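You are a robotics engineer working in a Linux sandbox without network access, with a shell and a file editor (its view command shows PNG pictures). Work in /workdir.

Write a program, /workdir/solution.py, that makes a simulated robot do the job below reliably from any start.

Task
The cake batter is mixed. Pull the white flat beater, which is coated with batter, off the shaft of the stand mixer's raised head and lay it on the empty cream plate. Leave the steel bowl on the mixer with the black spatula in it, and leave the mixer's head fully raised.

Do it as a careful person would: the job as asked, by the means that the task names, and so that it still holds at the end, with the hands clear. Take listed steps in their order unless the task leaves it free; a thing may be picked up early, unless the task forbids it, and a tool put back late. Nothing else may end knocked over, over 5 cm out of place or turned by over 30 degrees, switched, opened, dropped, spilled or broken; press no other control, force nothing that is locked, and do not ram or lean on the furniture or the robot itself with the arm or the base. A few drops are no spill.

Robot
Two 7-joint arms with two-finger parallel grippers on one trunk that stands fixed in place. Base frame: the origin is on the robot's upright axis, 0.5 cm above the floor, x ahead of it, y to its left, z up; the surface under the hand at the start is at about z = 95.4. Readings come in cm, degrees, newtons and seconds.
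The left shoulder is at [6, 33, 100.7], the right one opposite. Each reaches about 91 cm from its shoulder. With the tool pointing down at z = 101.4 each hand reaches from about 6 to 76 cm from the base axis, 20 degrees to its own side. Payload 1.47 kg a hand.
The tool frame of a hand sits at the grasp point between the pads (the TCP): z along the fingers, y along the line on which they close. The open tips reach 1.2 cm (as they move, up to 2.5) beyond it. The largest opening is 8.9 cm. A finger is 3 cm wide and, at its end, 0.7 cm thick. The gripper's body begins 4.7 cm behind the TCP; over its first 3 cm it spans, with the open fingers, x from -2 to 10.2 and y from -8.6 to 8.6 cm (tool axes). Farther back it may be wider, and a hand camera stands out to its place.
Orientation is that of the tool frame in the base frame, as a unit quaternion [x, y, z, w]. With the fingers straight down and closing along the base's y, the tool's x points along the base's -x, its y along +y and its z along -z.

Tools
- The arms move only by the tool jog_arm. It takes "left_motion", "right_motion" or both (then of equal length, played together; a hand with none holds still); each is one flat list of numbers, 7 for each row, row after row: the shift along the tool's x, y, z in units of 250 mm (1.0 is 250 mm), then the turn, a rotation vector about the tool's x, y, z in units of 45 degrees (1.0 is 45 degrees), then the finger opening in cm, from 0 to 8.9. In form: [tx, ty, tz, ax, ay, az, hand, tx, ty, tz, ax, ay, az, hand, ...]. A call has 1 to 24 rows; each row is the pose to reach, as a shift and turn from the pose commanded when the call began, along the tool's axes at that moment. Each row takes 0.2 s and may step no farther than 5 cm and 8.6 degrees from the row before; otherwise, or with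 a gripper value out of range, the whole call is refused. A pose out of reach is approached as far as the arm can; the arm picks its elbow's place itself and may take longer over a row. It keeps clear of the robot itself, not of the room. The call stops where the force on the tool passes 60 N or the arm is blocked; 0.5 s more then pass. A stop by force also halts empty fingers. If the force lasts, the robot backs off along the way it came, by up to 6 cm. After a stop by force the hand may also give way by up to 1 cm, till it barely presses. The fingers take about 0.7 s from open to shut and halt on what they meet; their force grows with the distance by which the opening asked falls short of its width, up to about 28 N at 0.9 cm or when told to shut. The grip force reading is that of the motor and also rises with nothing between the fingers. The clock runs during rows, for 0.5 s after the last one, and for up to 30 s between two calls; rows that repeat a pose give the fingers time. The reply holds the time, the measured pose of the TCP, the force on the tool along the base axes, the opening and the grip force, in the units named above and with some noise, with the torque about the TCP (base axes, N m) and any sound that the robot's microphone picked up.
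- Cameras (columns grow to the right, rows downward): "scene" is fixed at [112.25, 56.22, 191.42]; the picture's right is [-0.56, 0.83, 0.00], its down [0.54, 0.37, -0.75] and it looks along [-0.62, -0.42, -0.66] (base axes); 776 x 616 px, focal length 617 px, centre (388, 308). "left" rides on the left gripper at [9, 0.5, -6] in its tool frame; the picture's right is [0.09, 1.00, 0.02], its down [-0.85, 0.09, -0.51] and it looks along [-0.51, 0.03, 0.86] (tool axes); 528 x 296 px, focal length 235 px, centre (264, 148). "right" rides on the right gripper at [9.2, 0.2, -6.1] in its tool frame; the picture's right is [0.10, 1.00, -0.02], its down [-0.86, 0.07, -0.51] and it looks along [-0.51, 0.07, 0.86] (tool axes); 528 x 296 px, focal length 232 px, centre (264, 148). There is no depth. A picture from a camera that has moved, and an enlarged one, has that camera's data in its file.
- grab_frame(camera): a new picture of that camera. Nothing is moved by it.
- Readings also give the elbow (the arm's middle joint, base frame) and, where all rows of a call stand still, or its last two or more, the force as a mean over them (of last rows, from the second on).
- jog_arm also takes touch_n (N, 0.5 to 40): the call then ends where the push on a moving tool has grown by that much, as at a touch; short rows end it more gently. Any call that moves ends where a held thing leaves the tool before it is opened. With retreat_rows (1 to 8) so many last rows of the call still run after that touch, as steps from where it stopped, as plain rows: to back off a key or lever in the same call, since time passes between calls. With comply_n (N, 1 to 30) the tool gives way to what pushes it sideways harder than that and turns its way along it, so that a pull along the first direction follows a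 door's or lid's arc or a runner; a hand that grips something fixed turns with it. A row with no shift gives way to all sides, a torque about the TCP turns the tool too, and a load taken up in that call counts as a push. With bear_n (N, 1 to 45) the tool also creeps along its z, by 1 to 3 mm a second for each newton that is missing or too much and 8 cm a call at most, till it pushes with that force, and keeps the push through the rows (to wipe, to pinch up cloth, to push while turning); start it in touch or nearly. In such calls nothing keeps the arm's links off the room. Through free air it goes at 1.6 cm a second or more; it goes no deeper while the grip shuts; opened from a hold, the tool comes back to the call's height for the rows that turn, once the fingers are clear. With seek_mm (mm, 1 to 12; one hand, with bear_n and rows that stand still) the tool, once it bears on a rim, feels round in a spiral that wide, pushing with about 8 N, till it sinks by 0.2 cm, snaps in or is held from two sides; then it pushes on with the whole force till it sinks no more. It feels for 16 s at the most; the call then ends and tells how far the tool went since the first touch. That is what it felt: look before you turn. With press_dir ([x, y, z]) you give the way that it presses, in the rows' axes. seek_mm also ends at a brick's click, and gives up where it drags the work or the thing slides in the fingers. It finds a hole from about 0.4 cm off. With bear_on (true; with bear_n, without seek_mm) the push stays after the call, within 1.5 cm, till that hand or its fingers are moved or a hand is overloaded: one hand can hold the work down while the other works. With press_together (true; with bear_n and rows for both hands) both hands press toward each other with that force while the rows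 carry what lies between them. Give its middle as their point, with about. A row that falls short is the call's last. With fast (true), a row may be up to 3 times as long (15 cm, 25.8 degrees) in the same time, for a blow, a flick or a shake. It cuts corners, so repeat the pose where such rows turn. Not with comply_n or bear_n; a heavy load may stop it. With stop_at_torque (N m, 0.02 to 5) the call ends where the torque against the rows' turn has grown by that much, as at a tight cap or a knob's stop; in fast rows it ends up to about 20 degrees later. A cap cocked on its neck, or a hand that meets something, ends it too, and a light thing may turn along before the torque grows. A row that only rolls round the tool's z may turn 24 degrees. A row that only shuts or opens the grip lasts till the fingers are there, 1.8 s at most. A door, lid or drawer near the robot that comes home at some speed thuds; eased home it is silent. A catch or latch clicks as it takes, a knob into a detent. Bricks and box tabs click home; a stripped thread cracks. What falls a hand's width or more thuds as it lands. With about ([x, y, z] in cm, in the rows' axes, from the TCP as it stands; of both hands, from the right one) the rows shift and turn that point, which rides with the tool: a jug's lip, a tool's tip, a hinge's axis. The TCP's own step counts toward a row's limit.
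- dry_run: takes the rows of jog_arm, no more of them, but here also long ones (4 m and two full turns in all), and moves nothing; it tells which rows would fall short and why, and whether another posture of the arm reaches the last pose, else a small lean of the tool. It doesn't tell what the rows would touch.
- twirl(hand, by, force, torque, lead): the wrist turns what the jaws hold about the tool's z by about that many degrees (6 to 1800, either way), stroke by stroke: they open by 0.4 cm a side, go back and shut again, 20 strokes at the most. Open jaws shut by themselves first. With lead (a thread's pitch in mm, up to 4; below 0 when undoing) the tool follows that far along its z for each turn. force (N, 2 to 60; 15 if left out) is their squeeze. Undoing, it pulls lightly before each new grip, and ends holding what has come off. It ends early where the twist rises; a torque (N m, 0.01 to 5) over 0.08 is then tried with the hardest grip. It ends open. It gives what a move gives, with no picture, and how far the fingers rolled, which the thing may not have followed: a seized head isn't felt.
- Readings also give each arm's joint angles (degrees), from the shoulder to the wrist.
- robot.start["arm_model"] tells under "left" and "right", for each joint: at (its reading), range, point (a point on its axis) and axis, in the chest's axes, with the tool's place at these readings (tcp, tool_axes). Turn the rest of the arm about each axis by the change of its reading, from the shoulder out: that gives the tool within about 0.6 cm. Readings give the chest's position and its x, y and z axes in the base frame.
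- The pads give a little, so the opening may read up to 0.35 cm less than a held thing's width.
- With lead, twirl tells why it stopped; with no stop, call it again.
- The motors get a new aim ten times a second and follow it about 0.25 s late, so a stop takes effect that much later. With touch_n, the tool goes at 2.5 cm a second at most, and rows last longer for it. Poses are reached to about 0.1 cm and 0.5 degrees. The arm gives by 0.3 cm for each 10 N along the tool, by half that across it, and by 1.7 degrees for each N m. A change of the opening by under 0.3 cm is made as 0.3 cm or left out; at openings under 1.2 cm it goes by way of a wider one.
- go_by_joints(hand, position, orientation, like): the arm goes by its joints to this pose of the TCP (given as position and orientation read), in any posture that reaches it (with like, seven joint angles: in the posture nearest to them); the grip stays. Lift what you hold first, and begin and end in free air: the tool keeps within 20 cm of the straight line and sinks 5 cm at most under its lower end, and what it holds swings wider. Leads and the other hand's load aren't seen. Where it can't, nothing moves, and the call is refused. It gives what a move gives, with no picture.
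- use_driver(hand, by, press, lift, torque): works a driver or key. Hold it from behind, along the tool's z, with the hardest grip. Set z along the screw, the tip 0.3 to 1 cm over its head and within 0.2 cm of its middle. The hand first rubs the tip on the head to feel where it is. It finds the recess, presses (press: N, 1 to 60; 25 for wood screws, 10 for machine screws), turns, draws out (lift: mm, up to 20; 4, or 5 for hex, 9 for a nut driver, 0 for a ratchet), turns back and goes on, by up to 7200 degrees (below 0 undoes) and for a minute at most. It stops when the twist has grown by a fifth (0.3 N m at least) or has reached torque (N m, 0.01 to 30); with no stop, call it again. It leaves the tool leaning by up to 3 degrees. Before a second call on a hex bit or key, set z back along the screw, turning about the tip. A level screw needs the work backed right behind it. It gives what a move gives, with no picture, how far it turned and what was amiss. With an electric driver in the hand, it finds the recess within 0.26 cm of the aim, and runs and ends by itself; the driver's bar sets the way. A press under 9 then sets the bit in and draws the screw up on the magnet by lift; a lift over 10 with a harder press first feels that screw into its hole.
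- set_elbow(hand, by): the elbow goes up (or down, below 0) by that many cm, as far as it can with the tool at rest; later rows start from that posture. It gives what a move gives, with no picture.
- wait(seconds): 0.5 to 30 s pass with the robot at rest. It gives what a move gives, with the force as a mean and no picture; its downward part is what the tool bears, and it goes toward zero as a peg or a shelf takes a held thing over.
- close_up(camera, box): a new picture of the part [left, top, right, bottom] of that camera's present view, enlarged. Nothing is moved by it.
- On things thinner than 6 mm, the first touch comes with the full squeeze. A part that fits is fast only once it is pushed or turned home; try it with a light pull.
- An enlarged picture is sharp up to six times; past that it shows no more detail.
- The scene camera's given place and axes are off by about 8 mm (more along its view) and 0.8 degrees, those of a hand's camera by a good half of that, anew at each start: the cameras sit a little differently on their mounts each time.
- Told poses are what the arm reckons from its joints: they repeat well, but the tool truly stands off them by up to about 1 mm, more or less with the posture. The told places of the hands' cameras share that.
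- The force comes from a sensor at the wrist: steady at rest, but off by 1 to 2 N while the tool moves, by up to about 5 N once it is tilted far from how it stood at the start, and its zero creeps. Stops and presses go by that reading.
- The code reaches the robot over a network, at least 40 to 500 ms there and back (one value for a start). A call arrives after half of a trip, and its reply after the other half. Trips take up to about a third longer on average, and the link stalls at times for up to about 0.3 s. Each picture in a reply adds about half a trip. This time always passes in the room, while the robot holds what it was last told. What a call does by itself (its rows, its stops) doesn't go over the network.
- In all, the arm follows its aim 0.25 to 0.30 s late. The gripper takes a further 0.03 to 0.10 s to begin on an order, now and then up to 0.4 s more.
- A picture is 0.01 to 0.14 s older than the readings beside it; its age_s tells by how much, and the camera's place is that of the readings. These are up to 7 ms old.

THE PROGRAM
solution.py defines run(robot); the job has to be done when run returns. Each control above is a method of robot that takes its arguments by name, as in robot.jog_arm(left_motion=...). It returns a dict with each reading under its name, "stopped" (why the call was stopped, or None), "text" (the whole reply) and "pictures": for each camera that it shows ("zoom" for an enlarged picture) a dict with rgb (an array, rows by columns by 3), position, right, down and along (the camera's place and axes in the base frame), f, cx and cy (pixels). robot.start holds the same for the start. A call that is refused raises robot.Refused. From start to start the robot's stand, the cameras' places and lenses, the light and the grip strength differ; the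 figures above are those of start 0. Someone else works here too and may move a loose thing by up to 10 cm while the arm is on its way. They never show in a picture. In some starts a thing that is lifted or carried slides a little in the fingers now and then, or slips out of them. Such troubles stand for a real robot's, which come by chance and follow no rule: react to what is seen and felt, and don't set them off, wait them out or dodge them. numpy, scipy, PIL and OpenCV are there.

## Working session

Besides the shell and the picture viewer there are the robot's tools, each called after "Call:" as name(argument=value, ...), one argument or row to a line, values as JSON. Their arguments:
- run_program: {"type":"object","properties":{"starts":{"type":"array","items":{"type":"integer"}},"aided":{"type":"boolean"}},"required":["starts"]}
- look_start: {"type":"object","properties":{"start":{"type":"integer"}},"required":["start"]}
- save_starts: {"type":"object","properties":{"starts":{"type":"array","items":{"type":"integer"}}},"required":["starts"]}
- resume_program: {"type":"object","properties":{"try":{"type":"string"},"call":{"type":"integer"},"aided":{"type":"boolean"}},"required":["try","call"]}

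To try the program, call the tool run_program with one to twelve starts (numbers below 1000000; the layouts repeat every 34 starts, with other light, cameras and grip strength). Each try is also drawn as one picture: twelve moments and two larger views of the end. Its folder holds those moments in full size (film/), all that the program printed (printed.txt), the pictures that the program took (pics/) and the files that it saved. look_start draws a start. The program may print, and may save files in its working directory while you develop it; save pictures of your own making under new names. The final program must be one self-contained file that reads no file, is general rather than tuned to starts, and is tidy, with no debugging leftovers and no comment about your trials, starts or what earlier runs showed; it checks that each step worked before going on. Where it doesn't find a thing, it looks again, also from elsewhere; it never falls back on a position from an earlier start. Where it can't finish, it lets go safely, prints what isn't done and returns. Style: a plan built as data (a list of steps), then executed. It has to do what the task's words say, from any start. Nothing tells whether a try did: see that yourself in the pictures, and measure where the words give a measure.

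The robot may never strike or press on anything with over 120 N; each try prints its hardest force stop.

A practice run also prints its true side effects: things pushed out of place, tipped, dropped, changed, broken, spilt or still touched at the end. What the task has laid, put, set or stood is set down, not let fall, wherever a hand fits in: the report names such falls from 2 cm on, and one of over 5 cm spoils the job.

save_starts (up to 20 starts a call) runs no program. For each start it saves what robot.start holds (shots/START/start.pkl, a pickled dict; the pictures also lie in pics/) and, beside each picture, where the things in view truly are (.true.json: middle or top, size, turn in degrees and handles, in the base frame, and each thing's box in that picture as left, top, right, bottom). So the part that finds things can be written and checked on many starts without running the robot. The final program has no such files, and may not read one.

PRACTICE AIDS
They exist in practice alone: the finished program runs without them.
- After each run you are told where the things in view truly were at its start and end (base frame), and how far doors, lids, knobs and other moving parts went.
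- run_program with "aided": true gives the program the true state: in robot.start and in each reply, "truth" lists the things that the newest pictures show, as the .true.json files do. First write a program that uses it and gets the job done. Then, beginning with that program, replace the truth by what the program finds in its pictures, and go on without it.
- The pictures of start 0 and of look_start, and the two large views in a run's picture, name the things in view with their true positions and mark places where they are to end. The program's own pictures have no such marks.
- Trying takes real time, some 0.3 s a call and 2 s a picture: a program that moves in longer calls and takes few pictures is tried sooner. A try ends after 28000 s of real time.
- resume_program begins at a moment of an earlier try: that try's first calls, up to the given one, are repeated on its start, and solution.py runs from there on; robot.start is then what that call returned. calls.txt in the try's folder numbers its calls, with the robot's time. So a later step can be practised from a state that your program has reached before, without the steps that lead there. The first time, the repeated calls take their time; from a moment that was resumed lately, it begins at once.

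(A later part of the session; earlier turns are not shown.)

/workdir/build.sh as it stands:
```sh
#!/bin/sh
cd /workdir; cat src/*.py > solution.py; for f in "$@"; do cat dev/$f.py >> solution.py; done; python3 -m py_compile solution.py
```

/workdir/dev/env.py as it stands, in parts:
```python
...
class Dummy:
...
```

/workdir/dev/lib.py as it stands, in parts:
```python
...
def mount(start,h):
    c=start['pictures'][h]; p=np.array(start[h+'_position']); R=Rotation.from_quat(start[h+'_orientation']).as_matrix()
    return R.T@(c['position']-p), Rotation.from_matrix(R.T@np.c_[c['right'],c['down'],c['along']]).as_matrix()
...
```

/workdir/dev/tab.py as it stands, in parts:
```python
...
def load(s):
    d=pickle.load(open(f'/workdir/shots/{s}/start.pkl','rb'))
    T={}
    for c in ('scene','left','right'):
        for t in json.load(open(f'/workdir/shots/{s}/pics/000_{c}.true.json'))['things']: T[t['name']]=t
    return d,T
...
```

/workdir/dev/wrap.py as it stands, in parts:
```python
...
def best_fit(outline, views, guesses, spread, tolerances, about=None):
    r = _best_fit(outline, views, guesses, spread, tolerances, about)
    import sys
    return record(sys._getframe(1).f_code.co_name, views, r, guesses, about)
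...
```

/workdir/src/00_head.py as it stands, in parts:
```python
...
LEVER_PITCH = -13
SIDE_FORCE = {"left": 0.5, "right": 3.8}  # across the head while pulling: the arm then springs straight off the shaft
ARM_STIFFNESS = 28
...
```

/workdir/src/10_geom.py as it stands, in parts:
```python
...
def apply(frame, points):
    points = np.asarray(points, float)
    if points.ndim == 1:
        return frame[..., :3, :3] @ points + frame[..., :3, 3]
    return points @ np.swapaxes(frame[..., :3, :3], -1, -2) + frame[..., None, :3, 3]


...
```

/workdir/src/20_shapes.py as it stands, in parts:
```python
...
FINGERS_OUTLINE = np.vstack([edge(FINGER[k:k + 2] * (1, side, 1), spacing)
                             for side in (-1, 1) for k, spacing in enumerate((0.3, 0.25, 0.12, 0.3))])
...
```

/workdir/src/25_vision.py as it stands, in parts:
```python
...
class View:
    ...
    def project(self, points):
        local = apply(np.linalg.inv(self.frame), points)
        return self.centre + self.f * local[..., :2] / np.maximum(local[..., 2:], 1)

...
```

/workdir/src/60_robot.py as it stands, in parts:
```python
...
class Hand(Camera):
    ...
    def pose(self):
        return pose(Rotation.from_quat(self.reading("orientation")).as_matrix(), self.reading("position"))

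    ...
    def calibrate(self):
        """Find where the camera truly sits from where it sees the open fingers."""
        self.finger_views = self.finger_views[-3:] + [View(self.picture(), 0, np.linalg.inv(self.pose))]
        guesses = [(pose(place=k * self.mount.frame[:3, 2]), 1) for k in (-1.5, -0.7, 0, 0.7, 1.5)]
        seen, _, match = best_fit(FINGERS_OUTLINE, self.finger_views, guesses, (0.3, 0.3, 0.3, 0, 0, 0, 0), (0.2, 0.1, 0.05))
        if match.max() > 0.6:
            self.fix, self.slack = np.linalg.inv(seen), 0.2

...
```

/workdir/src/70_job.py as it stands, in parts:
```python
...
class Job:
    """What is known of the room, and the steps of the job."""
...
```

```bash
cd /workdir && cat > dev/t.py <<'E'
exec(open('/workdir/dev/env.py').read())
import os
R=[]
for s in sorted(int(x) for x in os.listdir('shots')):
    r=Dummy(); r.start=pickle.load(open(f'shots/{s}/start.pkl','rb')); j=Job(r)
    for h in (j.left,j.right):
        guesses = [(pose(place=k * h.mount.frame[:3, 2]), 1) for k in (-1.5, -0.7, 0, 0.7, 1.5)]
        seen, _, match = best_fit(FINGERS_OUTLINE, h.finger_views, guesses, (0.3, 0.3, 0.3, 0, 0, 0, 0), (0.2, 0.1, 0.05))
        q=h.mount.project(apply(seen,FINGERS_OUTLINE[:,:3])); vis=np.mean(q[:,1]<295)
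        R.append((match[0],vis,s,h.name,seen[:3,3]@h.mount.frame[:3,:3],h.mount.f))
R.sort(key=lambda x:x[0])
for x in R[:14]: print('%.2f %.2f'%x[:2],*x[2:])
A=np.array([x[4] for x in R]); print(len(R),A.mean(0),A.std(0),A.min(0),A.max(0))
E
python3 dev/t.py
```

```text
0.41 0.54 238 left [ 0.17  0.64 -1.1 ] 236.4
0.52 0.68 138 left [-0.05  0.16 -1.25] 234.1
0.62 0.88 256 left [ 0.48 -0.01 -0.41] 238.4
0.63 0.81 2 right [-0.11 -0.23 -1.98] 203.2
0.63 0.74 214 right [-0.12 -0.09 -1.57] 230.1
0.63 0.83 223 left [0.04 0.54 0.22] 227.5
0.66 0.78 216 left [ 0.09  0.17 -1.41] 235.9
0.66 0.92 211 left [ 0.04  0.33 -0.78] 196.6
0.67 0.83 4 left [-0.19 -0.16 -1.22] 220.4
0.69 1.00 83 left [-0.26 -0.31  0.21] 202.0
0.70 1.00 253 left [ 0.57 -0.39  0.86] 218.3
0.70 0.78 204 right [-0.13  0.31 -1.38] 199.0
0.70 0.85 46 right [-0.27 -0.33 -0.33] 237.2
0.70 0.82 243 left [-0.14 -0.08 -0.78] 239.9
148 [ 0.02 -0.   -0.25] [0.26 0.28 0.58] [-0.73 -1.06 -1.98] [0.63 0.64 1.75]
```

```bash
cd /workdir && sed -i 's/if match.max() > 0.6:/if match.max() > 0.3:/' src/60_robot.py && sed -i 's/"left": 0.5/"left": -1.5/' src/00_head.py && ./build.sh once wrap
```

```text
(no output)
```

Call:
run_program(
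  starts=[204,205,207,208,209,210,211,212,213,214,215,216],
  aided=true,
)

```text
start 204: the program ran to its end; ended at 146 s after 118 calls; force stops 0; side effects: none; picture: runs/039_start204/film.png
truly, at the start (base frame, cm): flat beater middle [63.8, 20.5, 125.2], turned 52.0 degrees; cream side plate middle [73.4, -16.1, 97.6], turned -33.0 degrees; mixer head middle [62.5, 39.1, 128.5], turned to 57.0 degrees (shut 0.0, open 57.0); ring biscuit middle [56.5, 67.5, 112.6], turned 13.0 degrees; ring biscuit middle [59.1, 64.5, 112.0], turned 51.0 degrees; ring biscuit middle [55.8, 72.0, 111.9], turned -7.0 degrees; glass jar lid middle [64.4, 70.9, 130.3], turned 86.0 degrees; ring biscuit middle [56.1, 68.0, 109.0], turned -144.0 degrees; ring biscuit middle [58.0, 68.7, 110.6], turned 73.0 degrees; ring biscuit middle [61.2, 64.8, 110.7], turned 116.0 degrees; ring biscuit middle [60.9, 68.8, 112.3], turned 82.0 degrees; ring biscuit middle [62.8, 61.2, 111.4], turned -149.0 degrees; ring biscuit middle [59.9, 63.8, 108.4], turned -119.0 degrees; ring biscuit middle [58.1, 73.0, 111.2], turned 137.0 degrees; mixer gear hub middle [63.2, 28.3, 132.1], turned to 0.0 degrees (shut 0.0, open 360.0); ring biscuit middle [58.6, 70.7, 109.5], turned 52.0 degrees
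truly, at the end (base frame, cm): flat beater middle [73.7, -15.8, 98.1], turned 0.0 degrees; cream side plate middle [73.4, -16.1, 97.6], turned -33.0 degrees; mixer gear hub middle [63.2, 28.3, 132.1], turned to -2.1 degrees (shut 0.0, open 360.0); beater shaft middle [63.3, 27.3, 129.6], turned to -4.9 degrees (shut 0.0, open 360.0); mixer head middle [62.5, 39.1, 128.5], turned to 57.0 degrees (shut 0.0, open 57.0); mixer speed dial middle [69.8, 40.4, 130.3], turned to 0.0 degrees (shut 0.0, open 180.0); plastic chopping board middle [62.2, -21.3, 96.0], turned 87.0 degrees; wire whisk middle [64.2, -40.1, 98.2], turned 80.0 degrees; vanilla bottle cap middle [44.3, -61.0, 113.9], turned 82.0 degrees; vanilla bottle middle [44.3, -61.0, 104.8], turned 82.0 degrees; rubber spatula middle [61.4, 12.6, 112.7], turned -107.0 degrees
truly, parts that move: mixer head turns from 0 (shut) to 57 (open) degrees: 57 at the start, 57 to 57 on the way, 57 at the end; mixer gear hub turns from 0 (shut) to 360 (open) degrees: 0 at the start, -2.1 to 3 on the way, -2.1 at the end; beater shaft turns from 0 (shut) to 360 (open) degrees: 0 at the start, -4.9 to 7.2 on the way, -4.9 at the end; mixer speed dial turns from 0 (shut) to 180 (open) degrees: 0 at the start, 0 to 0 on the way, 0 at the end

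start 205: the program ran to its end; ended at 147 s after 122 calls; force stops 0; side effects: none; picture: runs/039_start205/film.png
truly, at the start (base frame, cm): flat beater middle [63.4, 14.0, 130.0], turned 58.0 degrees; cream side plate middle [75.9, -21.7, 101.8], turned -106.0 degrees; mixer head middle [60.1, 32.9, 133.4], turned to 57.0 degrees (shut 0.0, open 57.0); beater shaft middle [62.2, 21.0, 134.6], turned to 0.0 degrees (shut 0.0, open 360.0); striped dish cloth middle [43.9, 44.5, 99.7], its own corners [[51.8, 37.1, 99.5], [51.8, 37.8, 99.7], [51.5, 37.8, 99.9], [51.0, 37.3, 100.1]], 26% lying open; mixer gear hub middle [62.0, 22.0, 137.2], turned to 0.0 degrees (shut 0.0, open 360.0); stand mixer middle [61.8, 22.5, 111.9], turned 100.0 degrees; ring biscuit middle [57.6, 54.5, 117.3], turned -143.0 degrees; mixer speed dial middle [67.4, 35.0, 135.2], turned to 0.0 degrees (shut 0.0, open 180.0); ring biscuit middle [54.1, 57.0, 114.0], turned -113.0 degrees; ring biscuit middle [57.9, 57.3, 118.1], turned 94.0 degrees; ring biscuit middle [58.2, 59.0, 119.7], turned 88.0 degrees; ring biscuit middle [61.1, 56.6, 113.8], turned -64.0 degrees; steel mixing bowl middle [63.7, 12.6, 112.3], turned 92.0 degrees; ring biscuit middle [60.4, 59.0, 115.8], turned 81.0 degrees; ring biscuit middle [59.0, 59.7, 113.9], turned 66.0 degrees
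truly, at the end (base frame, cm): flat beater middle [75.9, -21.8, 102.1], turned -29.0 degrees; cream side plate middle [75.8, -21.7, 101.8], turned -106.0 degrees; mixer gear hub middle [62.0, 22.0, 137.2], turned to 2.4 degrees (shut 0.0, open 360.0); beater shaft middle [62.1, 21.0, 134.6], turned to 5.9 degrees (shut 0.0, open 360.0); mixer head middle [60.0, 32.9, 133.4], turned to 57.0 degrees (shut 0.0, open 57.0); mixer speed dial middle [67.4, 35.0, 135.2], turned to 0.0 degrees (shut 0.0, open 180.0); plastic chopping board middle [66.4, -28.8, 100.1], turned 93.0 degrees; wire whisk middle [66.1, -46.2, 102.6], turned 77.0 degrees; vanilla bottle cap middle [61.1, -72.3, 118.4], turned 156.0 degrees; rubber spatula middle [61.9, 5.7, 117.2], turned -101.0 degrees
truly, parts that move: mixer head turns from 0 (shut) to 57 (open) degrees: 57 at the start, 57 to 57 on the way, 57 at the end; beater shaft turns from 0 (shut) to 360 (open) degrees: 0 at the start, -0.3 to 6.5 on the way, 5.9 at the end; mixer gear hub turns from 0 (shut) to 360 (open) degrees: 0 at the start, -0.1 to 2.7 on the way, 2.4 at the end; mixer speed dial turns from 0 (shut) to 180 (open) degrees: 0 at the start, 0 to 0 on the way, 0 at the end

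start 207: the program ran to its end; ended at 140 s after 118 calls; force stops 0; side effects: none; picture: runs/039_start207/film.png
truly, at the start (base frame, cm): flat beater middle [64.0, 19.9, 126.4], turned 57.0 degrees; cream side plate middle [73.2, -15.4, 98.8], turned 95.0 degrees; mixer gear hub middle [62.8, 27.7, 133.4], turned to 0.0 degrees (shut 0.0, open 360.0); beater shaft middle [63.0, 26.7, 130.8], turned to 0.0 degrees (shut 0.0, open 360.0); wire whisk middle [63.0, -43.0, 99.5], turned 36.0 degrees; mixer head middle [61.1, 38.4, 129.7], turned to 57.0 degrees (shut 0.0, open 57.0); vanilla bottle cap middle [51.9, -70.5, 115.0], turned 83.0 degrees; rubber spatula middle [62.3, 11.8, 113.9], turned -102.0 degrees; plastic chopping board middle [66.0, -22.0, 97.1], turned 92.0 degrees
truly, at the end (base frame, cm): flat beater middle [72.8, -15.2, 99.1], turned -11.0 degrees; cream side plate middle [73.0, -15.2, 98.8], turned 95.0 degrees; mixer gear hub middle [62.8, 27.7, 133.4], turned to 1.7 degrees (shut 0.0, open 360.0); beater shaft middle [62.9, 26.7, 130.8], turned to 4.0 degrees (shut 0.0, open 360.0); mixer head middle [61.1, 38.4, 129.7], turned to 57.0 degrees (shut 0.0, open 57.0); mixer speed dial middle [68.4, 40.3, 131.5], turned to 0.0 degrees (shut 0.0, open 180.0); plastic chopping board middle [66.0, -22.0, 97.1], turned 92.0 degrees; wire whisk middle [63.0, -43.0, 99.5], turned 36.0 degrees; vanilla bottle cap middle [51.9, -70.5, 115.0], turned 83.0 degrees; rubber spatula middle [62.3, 11.9, 113.9], turned -102.0 degrees
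truly, parts that move: mixer gear hub turns from 0 (shut) to 360 (open) degrees: 0 at the start, 0 to 2.1 on the way, 1.7 at the end; beater shaft turns from 0 (shut) to 360 (open) degrees: 0 at the start, -0.1 to 5 on the way, 4 at the end; mixer head turns from 0 (shut) to 57 (open) degrees: 57 at the start, 57 to 57 on the way, 57 at the end; mixer speed dial turns from 0 (shut) to 180 (open) degrees: 0 at the start, 0 to 0 on the way, 0 at the end

start 208: the program ran to its end; ended at 147 s after 114 calls; force stops 0; side effects: none; picture: runs/039_start208/film.png
truly, at the start (base frame, cm): flat beater middle [53.5, 14.6, 114.6], turned 56.0 degrees; cream side plate middle [62.1, -18.8, 89.3], turned 131.0 degrees; glass jar lid middle [50.9, 60.8, 118.6], turned 90.0 degrees; ring biscuit middle [44.1, 57.3, 102.6], turned 17.0 degrees; ring biscuit middle [43.2, 61.3, 102.1], turned -4.0 degrees; ring biscuit middle [46.6, 54.8, 102.1], turned 54.0 degrees; ring biscuit middle [45.4, 58.4, 100.9], turned 77.0 degrees; ring biscuit middle [43.7, 57.7, 99.4], turned -140.0 degrees; ring biscuit middle [45.4, 63.7, 102.4], turned 94.0 degrees; ring biscuit middle [48.0, 58.7, 102.4], turned 86.0 degrees; ring biscuit middle [45.2, 62.3, 101.4], turned 141.0 degrees; ring biscuit middle [44.1, 65.4, 101.9], turned -124.0 degrees; ring biscuit middle [49.4, 59.5, 103.4], turned 112.0 degrees; ring biscuit middle [50.7, 55.7, 103.5], turned 86.0 degrees; mixer head middle [51.1, 31.5, 117.6], turned to 57.0 degrees (shut 0.0, open 57.0); ring biscuit middle [48.5, 55.2, 101.0], turned 120.0 degrees
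truly, at the end (base frame, cm): flat beater middle [61.9, -18.8, 89.6], turned -11.0 degrees; cream side plate middle [61.7, -18.8, 89.3], turned 131.0 degrees; mixer gear hub middle [52.5, 21.7, 121.0], turned to 0.5 degrees (shut 0.0, open 360.0); beater shaft middle [52.6, 20.8, 118.6], turned to 1.1 degrees (shut 0.0, open 360.0); plastic chopping board middle [54.7, -23.8, 87.8], turned 91.0 degrees; mixer head middle [51.1, 31.5, 117.6], turned to 57.0 degrees (shut 0.0, open 57.0); wire whisk middle [53.8, -39.7, 90.0], turned 75.0 degrees; mixer speed dial middle [57.8, 33.2, 119.2], turned to 0.0 degrees (shut 0.0, open 180.0); rubber spatula middle [51.8, 7.2, 103.1], turned -103.0 degrees; steel mixing bowl middle [53.7, 13.3, 98.7], turned 90.0 degrees; glass mixing bowl middle [66.1, -55.4, 92.1], turned 80.0 degrees; small prep bowl middle [66.2, -54.9, 91.7], turned 80.0 degrees; deep prep bowl middle [66.2, -54.9, 91.2], turned 80.0 degrees
truly, parts that move: mixer head turns from 0 (shut) to 57 (open) degrees: 57 at the start, 57 to 57 on the way, 57 at the end; mixer gear hub turns from 0 (shut) to 360 (open) degrees: 0 at the start, 0 to 0.8 on the way, 0.5 at the end; mixer speed dial turns from 0 (shut) to 180 (open) degrees: 0 at the start, 0 to 0 on the way, 0 at the end; beater shaft turns from 0 (shut) to 360 (open) degrees: 0 at the start, -0.1 to 2 on the way, 1.1 at the end

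start 209: the program ran to its end; ended at 153 s after 111 calls; force stops 0; side effects: none; picture: runs/039_start209/film.png
truly, at the start (base frame, cm): flat beater middle [59.4, 6.0, 112.5], turned 49.0 degrees; cream side plate middle [62.7, -26.6, 88.0], turned 99.0 degrees; glass jar lid middle [61.8, 50.9, 120.6], turned 83.0 degrees; ring biscuit middle [53.9, 47.9, 103.0], turned 10.0 degrees; ring biscuit middle [53.4, 52.4, 102.3], turned -10.0 degrees; ring biscuit middle [54.9, 56.8, 102.2], turned -131.0 degrees; ring biscuit middle [56.1, 54.8, 102.7], turned 87.0 degrees; ring biscuit middle [53.5, 48.4, 99.4], turned -147.0 degrees; ring biscuit middle [56.3, 44.8, 102.4], turned 48.0 degrees; ring biscuit middle [55.4, 49.0, 101.1], turned 71.0 degrees; ring biscuit middle [55.7, 53.2, 101.6], turned 134.0 degrees; ring biscuit middle [58.3, 49.0, 102.7], turned 79.0 degrees; ring biscuit middle [54.1, 53.9, 98.7], turned 166.0 degrees; ring biscuit middle [60.0, 49.6, 103.8], turned 105.0 degrees; ring biscuit middle [58.4, 45.0, 101.2], turned 113.0 degrees; ring biscuit middle [60.9, 45.2, 103.9], turned 79.0 degrees
truly, at the end (base frame, cm): flat beater middle [62.8, -26.6, 88.2], turned -23.0 degrees; cream side plate middle [62.7, -26.7, 88.0], turned 99.0 degrees; mixer gear hub middle [59.2, 13.0, 118.8], turned to -0.2 degrees (shut 0.0, open 360.0); beater shaft middle [59.2, 12.1, 116.5], turned to -0.4 degrees (shut 0.0, open 360.0); plastic chopping board middle [56.1, -31.3, 86.5], turned 84.0 degrees; mixer head middle [59.0, 22.6, 115.5], turned to 57.0 degrees (shut 0.0, open 57.0); wire whisk middle [53.5, -46.2, 88.6], turned 68.0 degrees; mixer speed dial middle [65.7, 23.5, 117.1], turned to 0.0 degrees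 (shut 0.0, open 180.0); rubber spatula middle [56.9, -1.0, 101.4], turned -110.0 degrees; steel mixing bowl middle [59.4, 4.7, 97.1], turned 83.0 degrees
truly, parts that move: mixer head turns from 0 (shut) to 57 (open) degrees: 57 at the start, 57 to 57 on the way, 57 at the end; mixer gear hub turns from 0 (shut) to 360 (open) degrees: -0 at the start, -0.5 to -0 on the way, -0.2 at the end; beater shaft turns from 0 (shut) to 360 (open) degrees: -0 at the start, -1.2 to -0 on the way, -0.4 at the end; mixer speed dial turns from 0 (shut) to 180 (open) degrees: 0 at the start, 0 to 0 on the way, 0 at the end

start 210: the program ran to its end; ended at 161 s after 111 calls; force stops 0; side effects: none; picture: runs/039_start210/film.png
truly, at the start (base frame, cm): flat beater middle [57.1, 12.1, 115.8], turned 59.0 degrees; cream side plate middle [67.5, -19.3, 90.5], turned -169.0 degrees; glass jar lid middle [51.8, 58.2, 121.1], turned 93.0 degrees; ring biscuit middle [44.9, 54.1, 104.5], turned 21.0 degrees; ring biscuit middle [43.8, 58.2, 103.9], turned 0.0 degrees; ring biscuit middle [45.8, 60.9, 104.3], turned 97.0 degrees; ring biscuit middle [47.7, 51.6, 103.9], turned 58.0 degrees; ring biscuit middle [44.4, 62.5, 103.7], turned -121.0 degrees; ring biscuit middle [46.2, 55.3, 102.7], turned 81.0 degrees; ring biscuit middle [45.7, 59.4, 103.2], turned 144.0 degrees; ring biscuit middle [48.8, 55.8, 104.3], turned 89.0 degrees; ring biscuit middle [44.5, 54.5, 101.1], turned -136.0 degrees; ring biscuit middle [50.3, 56.7, 105.3], turned 115.0 degrees; ring biscuit middle [51.9, 52.8, 105.4], turned 89.0 degrees; ring biscuit middle [49.6, 52.1, 102.8], turned 123.0 degrees; ring biscuit middle [50.0, 60.5, 104.4], turned 89.0 degrees
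truly, at the end (base frame, cm): flat beater middle [67.8, -19.3, 90.8], turned -1.0 degrees; cream side plate middle [67.4, -19.3, 90.5], turned -171.0 degrees; mixer gear hub middle [55.7, 19.2, 122.2], turned to 0.2 degrees (shut 0.0, open 360.0); beater shaft middle [55.9, 18.3, 119.9], turned to 0.5 degrees (shut 0.0, open 360.0); plastic chopping board middle [60.6, -26.2, 89.0], turned 94.0 degrees; mixer head middle [53.8, 28.9, 118.8], turned to 57.0 degrees (shut 0.0, open 57.0); rubber spatula middle [55.9, 4.6, 104.3], turned -99.0 degrees; mixer speed dial middle [60.4, 30.9, 120.5], turned to 0.0 degrees (shut 0.0, open 180.0); steel mixing bowl middle [57.4, 10.8, 99.9], turned 93.0 degrees; wire whisk middle [62.7, -44.7, 91.0], turned 95.0 degrees
truly, parts that move: mixer gear hub turns from 0 (shut) to 360 (open) degrees: 0 at the start, -0.2 to 0.3 on the way, 0.2 at the end; beater shaft turns from 0 (shut) to 360 (open) degrees: 0 at the start, -0.4 to 0.7 on the way, 0.5 at the end; mixer head turns from 0 (shut) to 57 (open) degrees: 57 at the start, 57 to 57 on the way, 57 at the end; mixer speed dial turns from 0 (shut) to 180 (open) degrees: 0 at the start, 0 to 0 on the way, 0 at the end

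start 211: the program ran to its end; ended at 159 s after 113 calls; force stops 0; side effects: none; picture: runs/039_start211/film.png
truly, at the start (base frame, cm): flat beater middle [65.7, 16.6, 128.7], turned 57.0 degrees; cream side plate middle [76.4, -18.6, 100.5], turned 136.0 degrees; mixer head middle [62.9, 35.4, 132.1], turned to 57.0 degrees (shut 0.0, open 57.0); striped dish cloth middle [47.1, 47.5, 98.5], its own corners [[54.8, 39.9, 98.3], [54.9, 40.6, 98.5], [54.6, 40.6, 98.7], [54.1, 40.1, 98.9]], 26% lying open; beater shaft middle [64.7, 23.5, 133.3], turned to -0.0 degrees (shut 0.0, open 360.0); mixer gear hub middle [64.5, 24.5, 135.9], turned to -0.0 degrees (shut 0.0, open 360.0); ring biscuit middle [56.7, 60.2, 117.0], turned 55.0 degrees; stand mixer middle [64.4, 25.0, 110.6], turned 98.0 degrees; ring biscuit middle [53.5, 63.4, 117.7], turned 18.0 degrees; ring biscuit middle [61.1, 56.9, 116.4], turned -144.0 degrees; ring biscuit middle [57.6, 59.5, 113.0], turned -114.0 degrees; ring biscuit middle [53.0, 63.9, 113.6], turned -140.0 degrees; mixer speed dial middle [70.3, 37.3, 133.9], turned to 0.0 degrees (shut 0.0, open 180.0); ring biscuit middle [61.5, 59.6, 117.2], turned 92.0 degrees; steel mixing bowl middle [65.9, 15.1, 111.0], turned 90.0 degrees; rubber spatula middle [63.9, 8.3, 116.0], turned -102.0 degrees
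truly, at the end (base frame, cm): flat beater middle [76.5, -18.4, 100.8], turned 14.0 degrees; cream side plate middle [76.4, -18.5, 100.5], turned 135.0 degrees; mixer gear hub middle [64.5, 24.5, 135.9], turned to 2.5 degrees (shut 0.0, open 360.0); beater shaft middle [64.6, 23.5, 133.3], turned to 5.9 degrees (shut 0.0, open 360.0); mixer head middle [62.9, 35.5, 132.1], turned to 57.0 degrees (shut 0.0, open 57.0); mixer speed dial middle [70.3, 37.3, 133.9], turned to 0.0 degrees (shut 0.0, open 180.0); plastic chopping board middle [67.4, -26.2, 98.8], turned 92.0 degrees; wire whisk middle [66.6, -44.4, 101.3], turned 75.0 degrees; rubber spatula middle [63.9, 8.3, 115.9], turned -102.0 degrees
truly, parts that move: mixer head turns from 0 (shut) to 57 (open) degrees: 57 at the start, 57 to 57 on the way, 57 at the end; beater shaft turns from 0 (shut) to 360 (open) degrees: -0 at the start, -0.3 to 7 on the way, 5.9 at the end; mixer gear hub turns from 0 (shut) to 360 (open) degrees: -0 at the start, -0.1 to 2.9 on the way, 2.5 at the end; mixer speed dial turns from 0 (shut) to 180 (open) degrees: 0 at the start, 0 to 0 on the way, 0 at the end

start 212: the program ran to its end; ended at 151 s after 122 calls; force stops 0; side effects: none; picture: runs/039_start212/film.png
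truly, at the start (base frame, cm): flat beater middle [52.4, 10.6, 114.4], turned 58.0 degrees; cream side plate middle [62.1, -20.1, 89.5], turned -154.0 degrees; glass jar lid middle [48.4, 56.1, 118.7], turned 92.0 degrees; ring biscuit middle [41.7, 52.4, 102.8], turned 19.0 degrees; ring biscuit middle [40.7, 56.3, 102.2], turned -2.0 degrees; ring biscuit middle [42.7, 58.8, 102.6], turned 96.0 degrees; ring biscuit middle [44.3, 49.9, 102.3], turned 56.0 degrees; ring biscuit middle [41.4, 60.5, 102.1], turned -122.0 degrees; ring biscuit middle [42.9, 53.6, 101.1], turned 79.0 degrees; ring biscuit middle [42.6, 57.4, 101.6], turned 142.0 degrees; ring biscuit middle [45.5, 53.9, 102.6], turned 87.0 degrees; ring biscuit middle [46.9, 54.8, 103.6], turned 113.0 degrees; ring biscuit middle [41.3, 52.8, 99.6], turned -138.0 degrees; ring biscuit middle [48.4, 50.9, 103.7], turned 88.0 degrees; ring biscuit middle [46.8, 58.4, 102.8], turned 88.0 degrees; ring biscuit middle [46.1, 50.4, 101.2], turned 121.0 degrees
truly, at the end (base frame, cm): flat beater middle [62.4, -20.2, 89.8], turned -42.0 degrees; cream side plate middle [62.0, -19.9, 89.5], turned -155.0 degrees; mixer gear hub middle [51.2, 17.7, 120.7], turned to 2.4 degrees (shut 0.0, open 360.0); beater shaft middle [51.3, 16.7, 118.4], turned to 5.8 degrees (shut 0.0, open 360.0); mixer head middle [49.5, 27.3, 117.3], turned to 57.0 degrees (shut 0.0, open 57.0); mixer speed dial middle [56.0, 29.1, 119.0], turned to 0.0 degrees (shut 0.0, open 180.0); plastic chopping board middle [54.8, -27.1, 88.0], turned 93.0 degrees; rubber spatula middle [51.0, 3.3, 103.1], turned -101.0 degrees; wire whisk middle [48.3, -46.2, 90.2], turned 136.0 degrees; steel mixing bowl middle [52.6, 9.4, 98.7],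 turned 92.0 degrees
truly, parts that move: mixer head turns from 0 (shut) to 57 (open) degrees: 57 at the start, 57 to 57 on the way, 57 at the end; mixer speed dial turns from 0 (shut) to 180 (open) degrees: 0 at the start, 0 to 0 on the way, 0 at the end; mixer gear hub turns from 0 (shut) to 360 (open) degrees: -0 at the start, -0.1 to 2.4 on the way, 2.4 at the end; beater shaft turns from 0 (shut) to 360 (open) degrees: -0 at the start, -0.2 to 5.8 on the way, 5.8 at the end

start 213: the program ran to its end; ended at 153 s after 121 calls; force stops 0; side effects: none; picture: runs/039_start213/film.png
truly, at the start (base frame, cm): flat beater middle [51.8, 22.3, 112.4], turned 63.0 degrees; cream side plate middle [65.0, -7.9, 87.9], turned -147.0 degrees; mixer gear hub middle [50.0, 29.0, 118.7], turned to 0.0 degrees (shut 0.0, open 360.0); beater shaft middle [50.3, 28.2, 116.4], turned to 0.0 degrees (shut 0.0, open 360.0); mixer head middle [47.6, 38.3, 115.4], turned to 57.0 degrees (shut 0.0, open 57.0); mixer speed dial middle [53.8, 40.7, 117.0], turned to 0.0 degrees (shut 0.0, open 180.0); rubber spatula middle [51.1, 14.9, 101.4], turned -96.0 degrees; steel mixing bowl middle [52.2, 21.1, 97.1], turned 97.0 degrees; stand mixer middle [49.8, 29.5, 96.7], turned 105.0 degrees; plastic chopping board middle [57.4, -14.5, 86.5], turned 98.0 degrees
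truly, at the end (base frame, cm): flat beater middle [65.4, -8.1, 88.2], turned -12.0 degrees; cream side plate middle [64.9, -8.0, 87.9], turned -149.0 degrees; beater shaft middle [50.3, 28.2, 116.4], turned to 0.0 degrees (shut 0.0, open 360.0); mixer gear hub middle [50.0, 29.0, 118.7], turned to 0.0 degrees (shut 0.0, open 360.0); rubber spatula middle [51.1, 15.0, 101.3], turned -96.0 degrees; mixer head middle [47.6, 38.3, 115.4], turned to 57.0 degrees (shut 0.0, open 57.0); steel mixing bowl middle [52.1, 21.1, 97.1], turned 97.0 degrees; mixer speed dial middle [53.8, 40.7, 117.0], turned to 0.0 degrees (shut 0.0, open 180.0); plastic chopping board middle [57.4, -14.5, 86.5], turned 98.0 degrees; stand mixer middle [49.8, 29.5, 96.7], turned 105.0 degrees; wire whisk middle [56.1, -32.2, 88.4], turned 84.0 degrees
truly, parts that move: mixer gear hub turns from 0 (shut) to 360 (open) degrees: 0 at the start, 0 to 0.5 on the way, 0 at the end; beater shaft turns from 0 (shut) to 360 (open) degrees: 0 at the start, 0 to 1.2 on the way, 0 at the end; mixer head turns from 0 (shut) to 57 (open) degrees: 57 at the start, 57 to 57 on the way, 57 at the end; mixer speed dial turns from 0 (shut) to 180 (open) degrees: 0 at the start, 0 to 0 on the way, 0 at the end

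start 214: the program ran to its end; ended at 138 s after 113 calls; force stops 0; side effects: none; picture: runs/039_start214/film.png
truly, at the start (base frame, cm): flat beater middle [65.3, 21.4, 126.4], turned 60.0 degrees; cream side plate middle [79.1, -14.2, 98.8], turned -64.0 degrees; mixer gear hub middle [63.7, 29.1, 133.4], turned to 0.0 degrees (shut 0.0, open 360.0); vanilla bottle cap middle [58.7, -62.1, 115.0], turned 140.0 degrees; mixer head middle [61.4, 39.7, 129.7], turned to 57.0 degrees (shut 0.0, open 57.0); vanilla bottle middle [58.7, -62.1, 106.0], turned 140.0 degrees; wire whisk middle [69.7, -37.8, 99.5], turned 79.0 degrees
truly, at the end (base frame, cm): flat beater middle [78.9, -14.3, 99.2], turned 17.0 degrees; cream side plate middle [79.1, -14.2, 98.8], turned -63.0 degrees; mixer gear hub middle [63.6, 29.1, 133.4], turned to 2.1 degrees (shut 0.0, open 360.0); beater shaft middle [63.8, 28.1, 130.8], turned to 5.1 degrees (shut 0.0, open 360.0); mixer head middle [61.4, 39.7, 129.7], turned to 57.0 degrees (shut 0.0, open 57.0); mixer speed dial middle [68.6, 42.0, 131.5], turned to 0.0 degrees (shut 0.0, open 180.0); wire whisk middle [69.7, -37.8, 99.5], turned 79.0 degrees; plastic chopping board middle [69.4, -20.3, 97.1], turned 95.0 degrees; vanilla bottle cap middle [58.7, -62.1, 115.0], turned 140.0 degrees; vanilla bottle middle [58.7, -62.1, 106.0], turned 140.0 degrees; rubber spatula middle [64.0, 13.3, 113.8], turned -99.0 degrees
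truly, parts that move: mixer gear hub turns from 0 (shut) to 360 (open) degrees: 0 at the start, -0.1 to 3.1 on the way, 2.1 at the end; mixer head turns from 0 (shut) to 57 (open) degrees: 57 at the start, 57 to 57 on the way, 57 at the end; beater shaft turns from 0 (shut) to 360 (open) degrees: 0 at the start, -0.2 to 7.3 on the way, 5.1 at the end; mixer speed dial turns from 0 (shut) to 180 (open) degrees: 0 at the start, 0 to 0 on the way, 0 at the end

start 215: the program ran to its end; ended at 156 s after 112 calls; force stops 0; side effects: none; picture: runs/039_start215/film.png
truly, at the start (base frame, cm): flat beater middle [57.0, 9.2, 113.9], turned 50.0 degrees; cream side plate middle [60.9, -23.5, 89.1], turned 66.0 degrees; ring biscuit middle [50.6, 51.3, 104.4], turned 12.0 degrees; glass jar lid middle [58.6, 54.5, 122.3], turned 84.0 degrees; ring biscuit middle [50.0, 55.9, 103.8], turned -9.0 degrees; ring biscuit middle [53.1, 48.2, 103.8], turned 49.0 degrees; ring biscuit middle [50.2, 51.8, 100.8], turned -145.0 degrees; ring biscuit middle [52.1, 52.5, 102.5], turned 72.0 degrees; ring biscuit middle [52.7, 58.4, 104.2], turned 88.0 degrees; ring biscuit middle [51.4, 60.4, 103.6], turned -130.0 degrees; ring biscuit middle [52.3, 56.8, 103.0], turned 135.0 degrees; ring biscuit middle [55.0, 52.5, 104.2], turned 80.0 degrees; ring biscuit middle [50.7, 57.5, 100.0], turned 168.0 degrees; ring biscuit middle [56.7, 53.2, 105.3], turned 106.0 degrees; ring biscuit middle [55.2, 48.4, 102.6], turned 114.0 degrees; ring biscuit middle [57.8, 48.7, 105.4], turned 80.0 degrees
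truly, at the end (base frame, cm): flat beater middle [60.8, -23.6, 89.4], turned -27.0 degrees; cream side plate middle [60.8, -23.6, 89.1], turned 66.0 degrees; mixer gear hub middle [56.8, 16.3, 120.2], turned to 1.9 degrees (shut 0.0, open 360.0); beater shaft middle [56.7, 15.4, 117.9], turned to 4.5 degrees (shut 0.0, open 360.0); plastic chopping board middle [54.5, -28.4, 87.6], turned 85.0 degrees; mixer head middle [56.4, 26.0, 116.9], turned to 57.0 degrees (shut 0.0, open 57.0); wire whisk middle [52.1, -43.6, 89.8], turned 69.0 degrees; mixer speed dial middle [63.0, 27.0, 118.5], turned to 0.0 degrees (shut 0.0, open 180.0); rubber spatula middle [54.7, 2.2, 102.6], turned -108.0 degrees; steel mixing bowl middle [57.1, 8.0, 98.3], turned 84.0 degrees
truly, parts that move: mixer head turns from 0 (shut) to 57 (open) degrees: 57 at the start, 57 to 57 on the way, 57 at the end; mixer gear hub turns from 0 (shut) to 360 (open) degrees: -0 at the start, -0.4 to 1.9 on the way, 1.9 at the end; mixer speed dial turns from 0 (shut) to 180 (open) degrees: -0 at the start, -0 to -0 on the way, 0 at the end; beater shaft turns from 0 (shut) to 360 (open) degrees: -0 at the start, -1 to 4.5 on the way, 4.5 at the end

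start 216: the program ran to its end; ended at 189 s after 119 calls; force stops 0; side effects: none; picture: runs/039_start216/film.png
truly, at the start (base frame, cm): flat beater middle [64.1, 20.9, 126.7], turned 54.0 degrees; cream side plate middle [71.8, -16.1, 98.7], turned 62.0 degrees; mixer head middle [62.1, 39.7, 130.0], turned to 57.0 degrees (shut 0.0, open 57.0); beater shaft middle [63.4, 27.8, 131.2], turned to 0.0 degrees (shut 0.0, open 360.0); mixer gear hub middle [63.3, 28.9, 133.7], turned to 0.0 degrees (shut 0.0, open 360.0); stand mixer middle [63.1, 29.4, 108.7], turned 96.0 degrees; mixer speed dial middle [69.5, 41.3, 131.8], turned to 0.0 degrees (shut 0.0, open 180.0); rubber spatula middle [62.0, 12.8, 114.0], turned -105.0 degrees; steel mixing bowl middle [64.2, 19.5, 109.1], turned 88.0 degrees; striped dish cloth middle [46.9, 52.4, 96.7], its own corners [[54.2, 44.5, 96.5], [54.3, 45.1, 96.7], [54.0, 45.2, 96.9], [53.5, 44.8, 97.1]], 26% lying open; ring biscuit middle [61.6, 62.3, 112.6], turned -147.0 degrees; ring biscuit middle [62.1, 64.8, 113.3], turned 90.0 degrees; wire whisk middle [62.4, -38.5, 99.5], turned 73.0 degrees; ring biscuit middle [62.5, 66.3, 114.7], turned 84.0 degrees; ring biscuit middle [64.9, 64.0, 109.4], turned -68.0 degrees; ring biscuit middle [64.5, 66.2, 111.2], turned 77.0 degrees
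truly, at the end (base frame, cm): flat beater middle [72.3, -16.1, 99.0], turned 2.0 degrees; cream side plate middle [71.9, -16.1, 98.7], turned 62.0 degrees; mixer gear hub middle [63.2, 28.9, 133.7], turned to -0.9 degrees (shut 0.0, open 360.0); beater shaft middle [63.4, 27.8, 131.2], turned to -2.1 degrees (shut 0.0, open 360.0); mixer head middle [62.1, 39.8, 130.0], turned to 57.0 degrees (shut 0.0, open 57.0); mixer speed dial middle [69.5, 41.3, 131.8], turned to 0.0 degrees (shut 0.0, open 180.0); wire whisk middle [62.4, -38.5, 99.5], turned 73.0 degrees; plastic chopping board middle [64.0, -21.6, 97.0], turned 89.0 degrees; rubber spatula middle [62.0, 12.8, 114.0], turned -105.0 degrees; vanilla bottle cap middle [51.7, -71.8, 115.2], turned 66.0 degrees
truly, parts that move: mixer head turns from 0 (shut) to 57 (open) degrees: 57 at the start, 57 to 57 on the way, 57 at the end; beater shaft turns from 0 (shut) to 360 (open) degrees: 0 at the start, -2.1 to 10 on the way, -2.1 at the end; mixer gear hub turns from 0 (shut) to 360 (open) degrees: 0 at the start, -0.9 to 4.2 on the way, -0.9 at the end; mixer speed dial turns from 0 (shut) to 180 (open) degrees: 0 at the start, 0 to 0 on the way, 0 at the end
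```

```bash
cd /workdir && cat > dev/slips.py <<'E'
import sys,pickle,glob,numpy as np
from scipy.spatial.transform import Rotation
np.set_printoptions(precision=1,suppress=True,linewidth=200)
for d in sorted(glob.glob('/workdir/runs/'+sys.argv[1]+'*')):
    try: C=pickle.load(open(d+'/calls.pkl','rb'))
    except Exception: continue
    h=[('left' if 'left_motion' in a else 'right') for st,c,a,r in C if st=='grip the sleeve']
    if not h: print(d[-12:],'no grip'); continue
    h=h[0]; out=[]; last=None; pk=0; gf=0; F0=None
    for st,c,a,r in C:
        if st=='grip the sleeve': F0=np.array(r[h+'_contact_force']); gf=r[h+'_grip_force']
        if st.startswith('pull'): pk=max(pk,np.linalg.norm(r[h+'_contact_force']-F0))
        b=[t for t in r.get('truth') or [] if t['name']=='flat beater']
        if b and st.split()[0] in('grip','pull','let','lift','make','carry','line','lay') and h+'_position' in r and r[h+'_grip_force']>10:
            p=Rotation.from_quat(r[h+'_orientation']).inv().apply(np.subtract(b[0]['centre'],r[h+'_position']))
            if last is None or np.linalg.norm(p-last)>0.35: out.append(f"{st.split()[0]}{p}"); last=p
    print(d.split('/')[-1],'grip %.0f pull %.0f'%(gf,pk),*out)
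E
python3 dev/slips.py 039; grep -E "TROUBLE|JUMP|REFUSED|thud" runs/039*/dev_log.txt | cut -c1-170
```

```text
039_start204 grip 28 pull 18 grip[ 5.8 -0.   0.5]
039_start205 grip 29 pull 13 grip[ 6.1 -0.   0.2] carry[ 6.2 -0.   0.6] carry[6.2 0.  1.2]
039_start207 grip 28 pull 15 grip[ 5.6 -0.1  0.6] carry[ 5.3 -0.1  3.8] lay[5.5 0.  3.2]
039_start208 grip 27 pull 20 grip[ 5.5 -0.1  0.4]
039_start209 grip 28 pull 17 grip[ 5.3 -0.   1. ]
039_start210 grip 28 pull 18 grip[5.4 0.  0.1] carry[5.7 0.1 0.4] carry[ 5.8 -0.   0.8]
039_start211 grip 28 pull 21 grip[5.9 0.1 0.5] carry[6.4 0.1 0.4] carry[ 6.4 -0.   0.8]
039_start212 grip 27 pull 10 grip[5.3 0.  0.4] carry[ 5.2 -0.   3. ]
039_start213 grip 26 pull 17 grip[5.3 0.  1.1]
039_start214 grip 28 pull 15 grip[ 5.7 -0.   0.4]
039_start215 grip 28 pull 16 grip[5.1 0.1 0.9]
039_start216 grip 28 pull 19 grip[5.7 0.1 0.3]
runs/039_start204/dev_log.txt:   . 49 JUMP right 94 [ 117.   22.  -79.   83.  -53.   46. -134.] [54.24, 9.42, 133.6] 8.88
runs/039_start209/dev_log.txt:   . 6 JUMP left 35 [-26. -56.  24. 106.  20.  84. 143.] [33.07, 18.41, 133.53] 8.88 SHAFT -0.0
```

```bash
cd /workdir && cat > dev/jumps.py <<'E'
import sys,pickle,glob,numpy as np
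np.set_printoptions(precision=0,suppress=True,linewidth=200)
n=0; D=[]
for d in sorted(glob.glob('/workdir/runs/'+sys.argv[1]+'*')):
    try: C=pickle.load(open(d+'/calls.pkl','rb'))
    except Exception: continue
    L={}
    for st,c,a,r in C or []:
        if c=='go_by_joints':
            h=a['hand']; q=np.array(r[h+'_joint angles']); e=np.abs(q-a['like']).max(); D.append(e)
            if e>12 and h+'_joint angles' in L: print(d.split('/')[-1],st[:10],h,np.array(L[h+'_joint angles']),'->',np.array(a['like']),'got',q,'dt %.1f'%(r['t']-L['t']))
        L.update(r)
print(len(D),np.percentile(D,[50,90,99]))
E
python3 dev/jumps.py 0; python3 - <<'E'
import pickle
s=pickle.load(open('/workdir/shots/204/start.pkl','rb')); print(s['arm_model']['right']['range'])
C=pickle.load(open('/workdir/runs/039_start204/calls.pkl','rb')); print(C[48][3]['text'][:900])
E
sed -n '/STEP reach/,/FIT meas/p' runs/039_start204/dev_log.txt | cut -c1-120
```

```text
016_start1 carry it t right [  58.   12.  -30.   62.  -69.   23. -126.] -> [  63.    3.  -43.   55.  -43.   24. -114.] got [  50.    3.  -29.   55.  -46.   24. -114.] dt 1.5
016_start10 grip the b right [  67.   -5.  -25.   87.  -60.   61. -123.] -> [  82.    1.  -34.   90.  -87.   46. -121.] got [  68.    1.  -19.   91.  -87.   46. -121.] dt 1.5
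033_start45 carry the  right [  36.   -4.    6.   97. -107.   36. -110.] -> [  50.   -3.  -15.  109. -115.   42. -117.] got [  32.   -3.    2.  109. -115.   41. -117.] dt 1.3
033_start45 carry the  right [  32.   -3.    2.  109. -115.   41. -117.] -> [ 46.  -3. -17. 113. -95.  41. -98.] got [ 29.  -3.  -0. 113. -94.  40. -98.] dt 1.3
039_start204 reach for  right [ 111.    3.  -71.   81.  -45.   62. -134.] -> [ 117.   22.  -79.   83.  -53.   46. -134.] got [  45.    9.   15.   81.  -82.   66. -127.] dt 2.5
039_start209 find the m left [-51. -32.  13.  92.   6. 108. 142.] -> [-26. -56.  24. 106.  20.  84. 143.] got [  9. -46.  17. 106.  -7.  81. 165.] dt 2.1
1088 [ 1.  5. 10.]
[[-175.0, 175.0], [-116.0, 118.0], [-175.0, 175.0], [-3.0, 181.0], [-175.0, 175.0], [-95.0, 178.0], [-175.0, 175.0]]
t: 56.3
left_position: [61.36, 31.05, 143.95]
left_orientation: [0.8, -0.132, 0.526, -0.255]
left_contact_force: [2.5, -10.5, 10.7]
left_moment: [-0.05, -0.35, -0.14]
left_gripper_width: 0.0
left_grip_force: 21.5
left_joint angles: [-14.2, -13.6, 17.9, 89.6, -29.1, 37.8, -0.9]
left_elbow: [4.4, 30.9, 130.38]
right_position: [54.24, 9.42, 133.6]
right_orientation: [-0.181, 0.738, -0.211, 0.614]
right_contact_force: [-1.3, -0.9, -0.9]
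right_moment: [0.0, -0.11, 0.17]
right_gripper_width: 8.88
right_grip_force: 0.0
right_joint angles: [44.8, 8.9, 15.3, 81.0, -82.3, 65.5, -127.3]
right_elbow: [11.79, -25.29, 128.91]
chest position: [0.0, -0.05, 100.7]
chest axes: [[1.0, 0.0, 0.0001], [0.0, 1.0, 0.0006], [-0.0001, -0.0006, 1.0]]
STEP reach for the beater's sleeve t 51.4
   . 47 hop right 2 [ 114.  -16.  -75.   79.  -35.   76. -134.] [58.92, -16.1, 128.46] 8.88
   . 48 hop right 6 [ 116.    3.  -77.   81.  -44.   61. -134.] [58.28, -4.64, 133.15] 8.88
   . 49 JUMP right 94 [ 117.   22.  -79.   83.  -53.   46. -134.] [54.24, 9.42, 133.6] 8.88
   . 50 hop right 2 [  63.   13.   -4.   81.  -76.   66. -131.] [54.32, 11.26, 128.62] 8.88
   . 51 hop right 3 [  81.   17.  -23.   80.  -71.   66. -135.] [52.96, 12.92, 125.75] 8.88
   . 52 hop right 3 [  99.   20.  -43.   80.  -65.   66. -139.] [50.17, 14.2, 125.86] 8.88
   . 53 hop right 4 [ 116.   24.  -62.   80.  -59.   67. -143.] [46.02, 15.03, 128.84] 8.88
   . 54 hop right 3 [ 118.   33.  -72.   82.  -61.   49. -139.] [47.73, 19.58, 128.07] 8.88
   . 55 hop right 3 [ 119.   41.  -81.   85.  -63.   31. -135.] [47.89, 23.45, 127.2] 8.88
  FIT calibrate [0.69 0.68 0.67 0.7 ] [ 0.33 -0.11 -1.35]
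  FIT measure_beater [0.64] [-0.23 -0.07 -0.19] tilt -0.0 yaw -0.5
```

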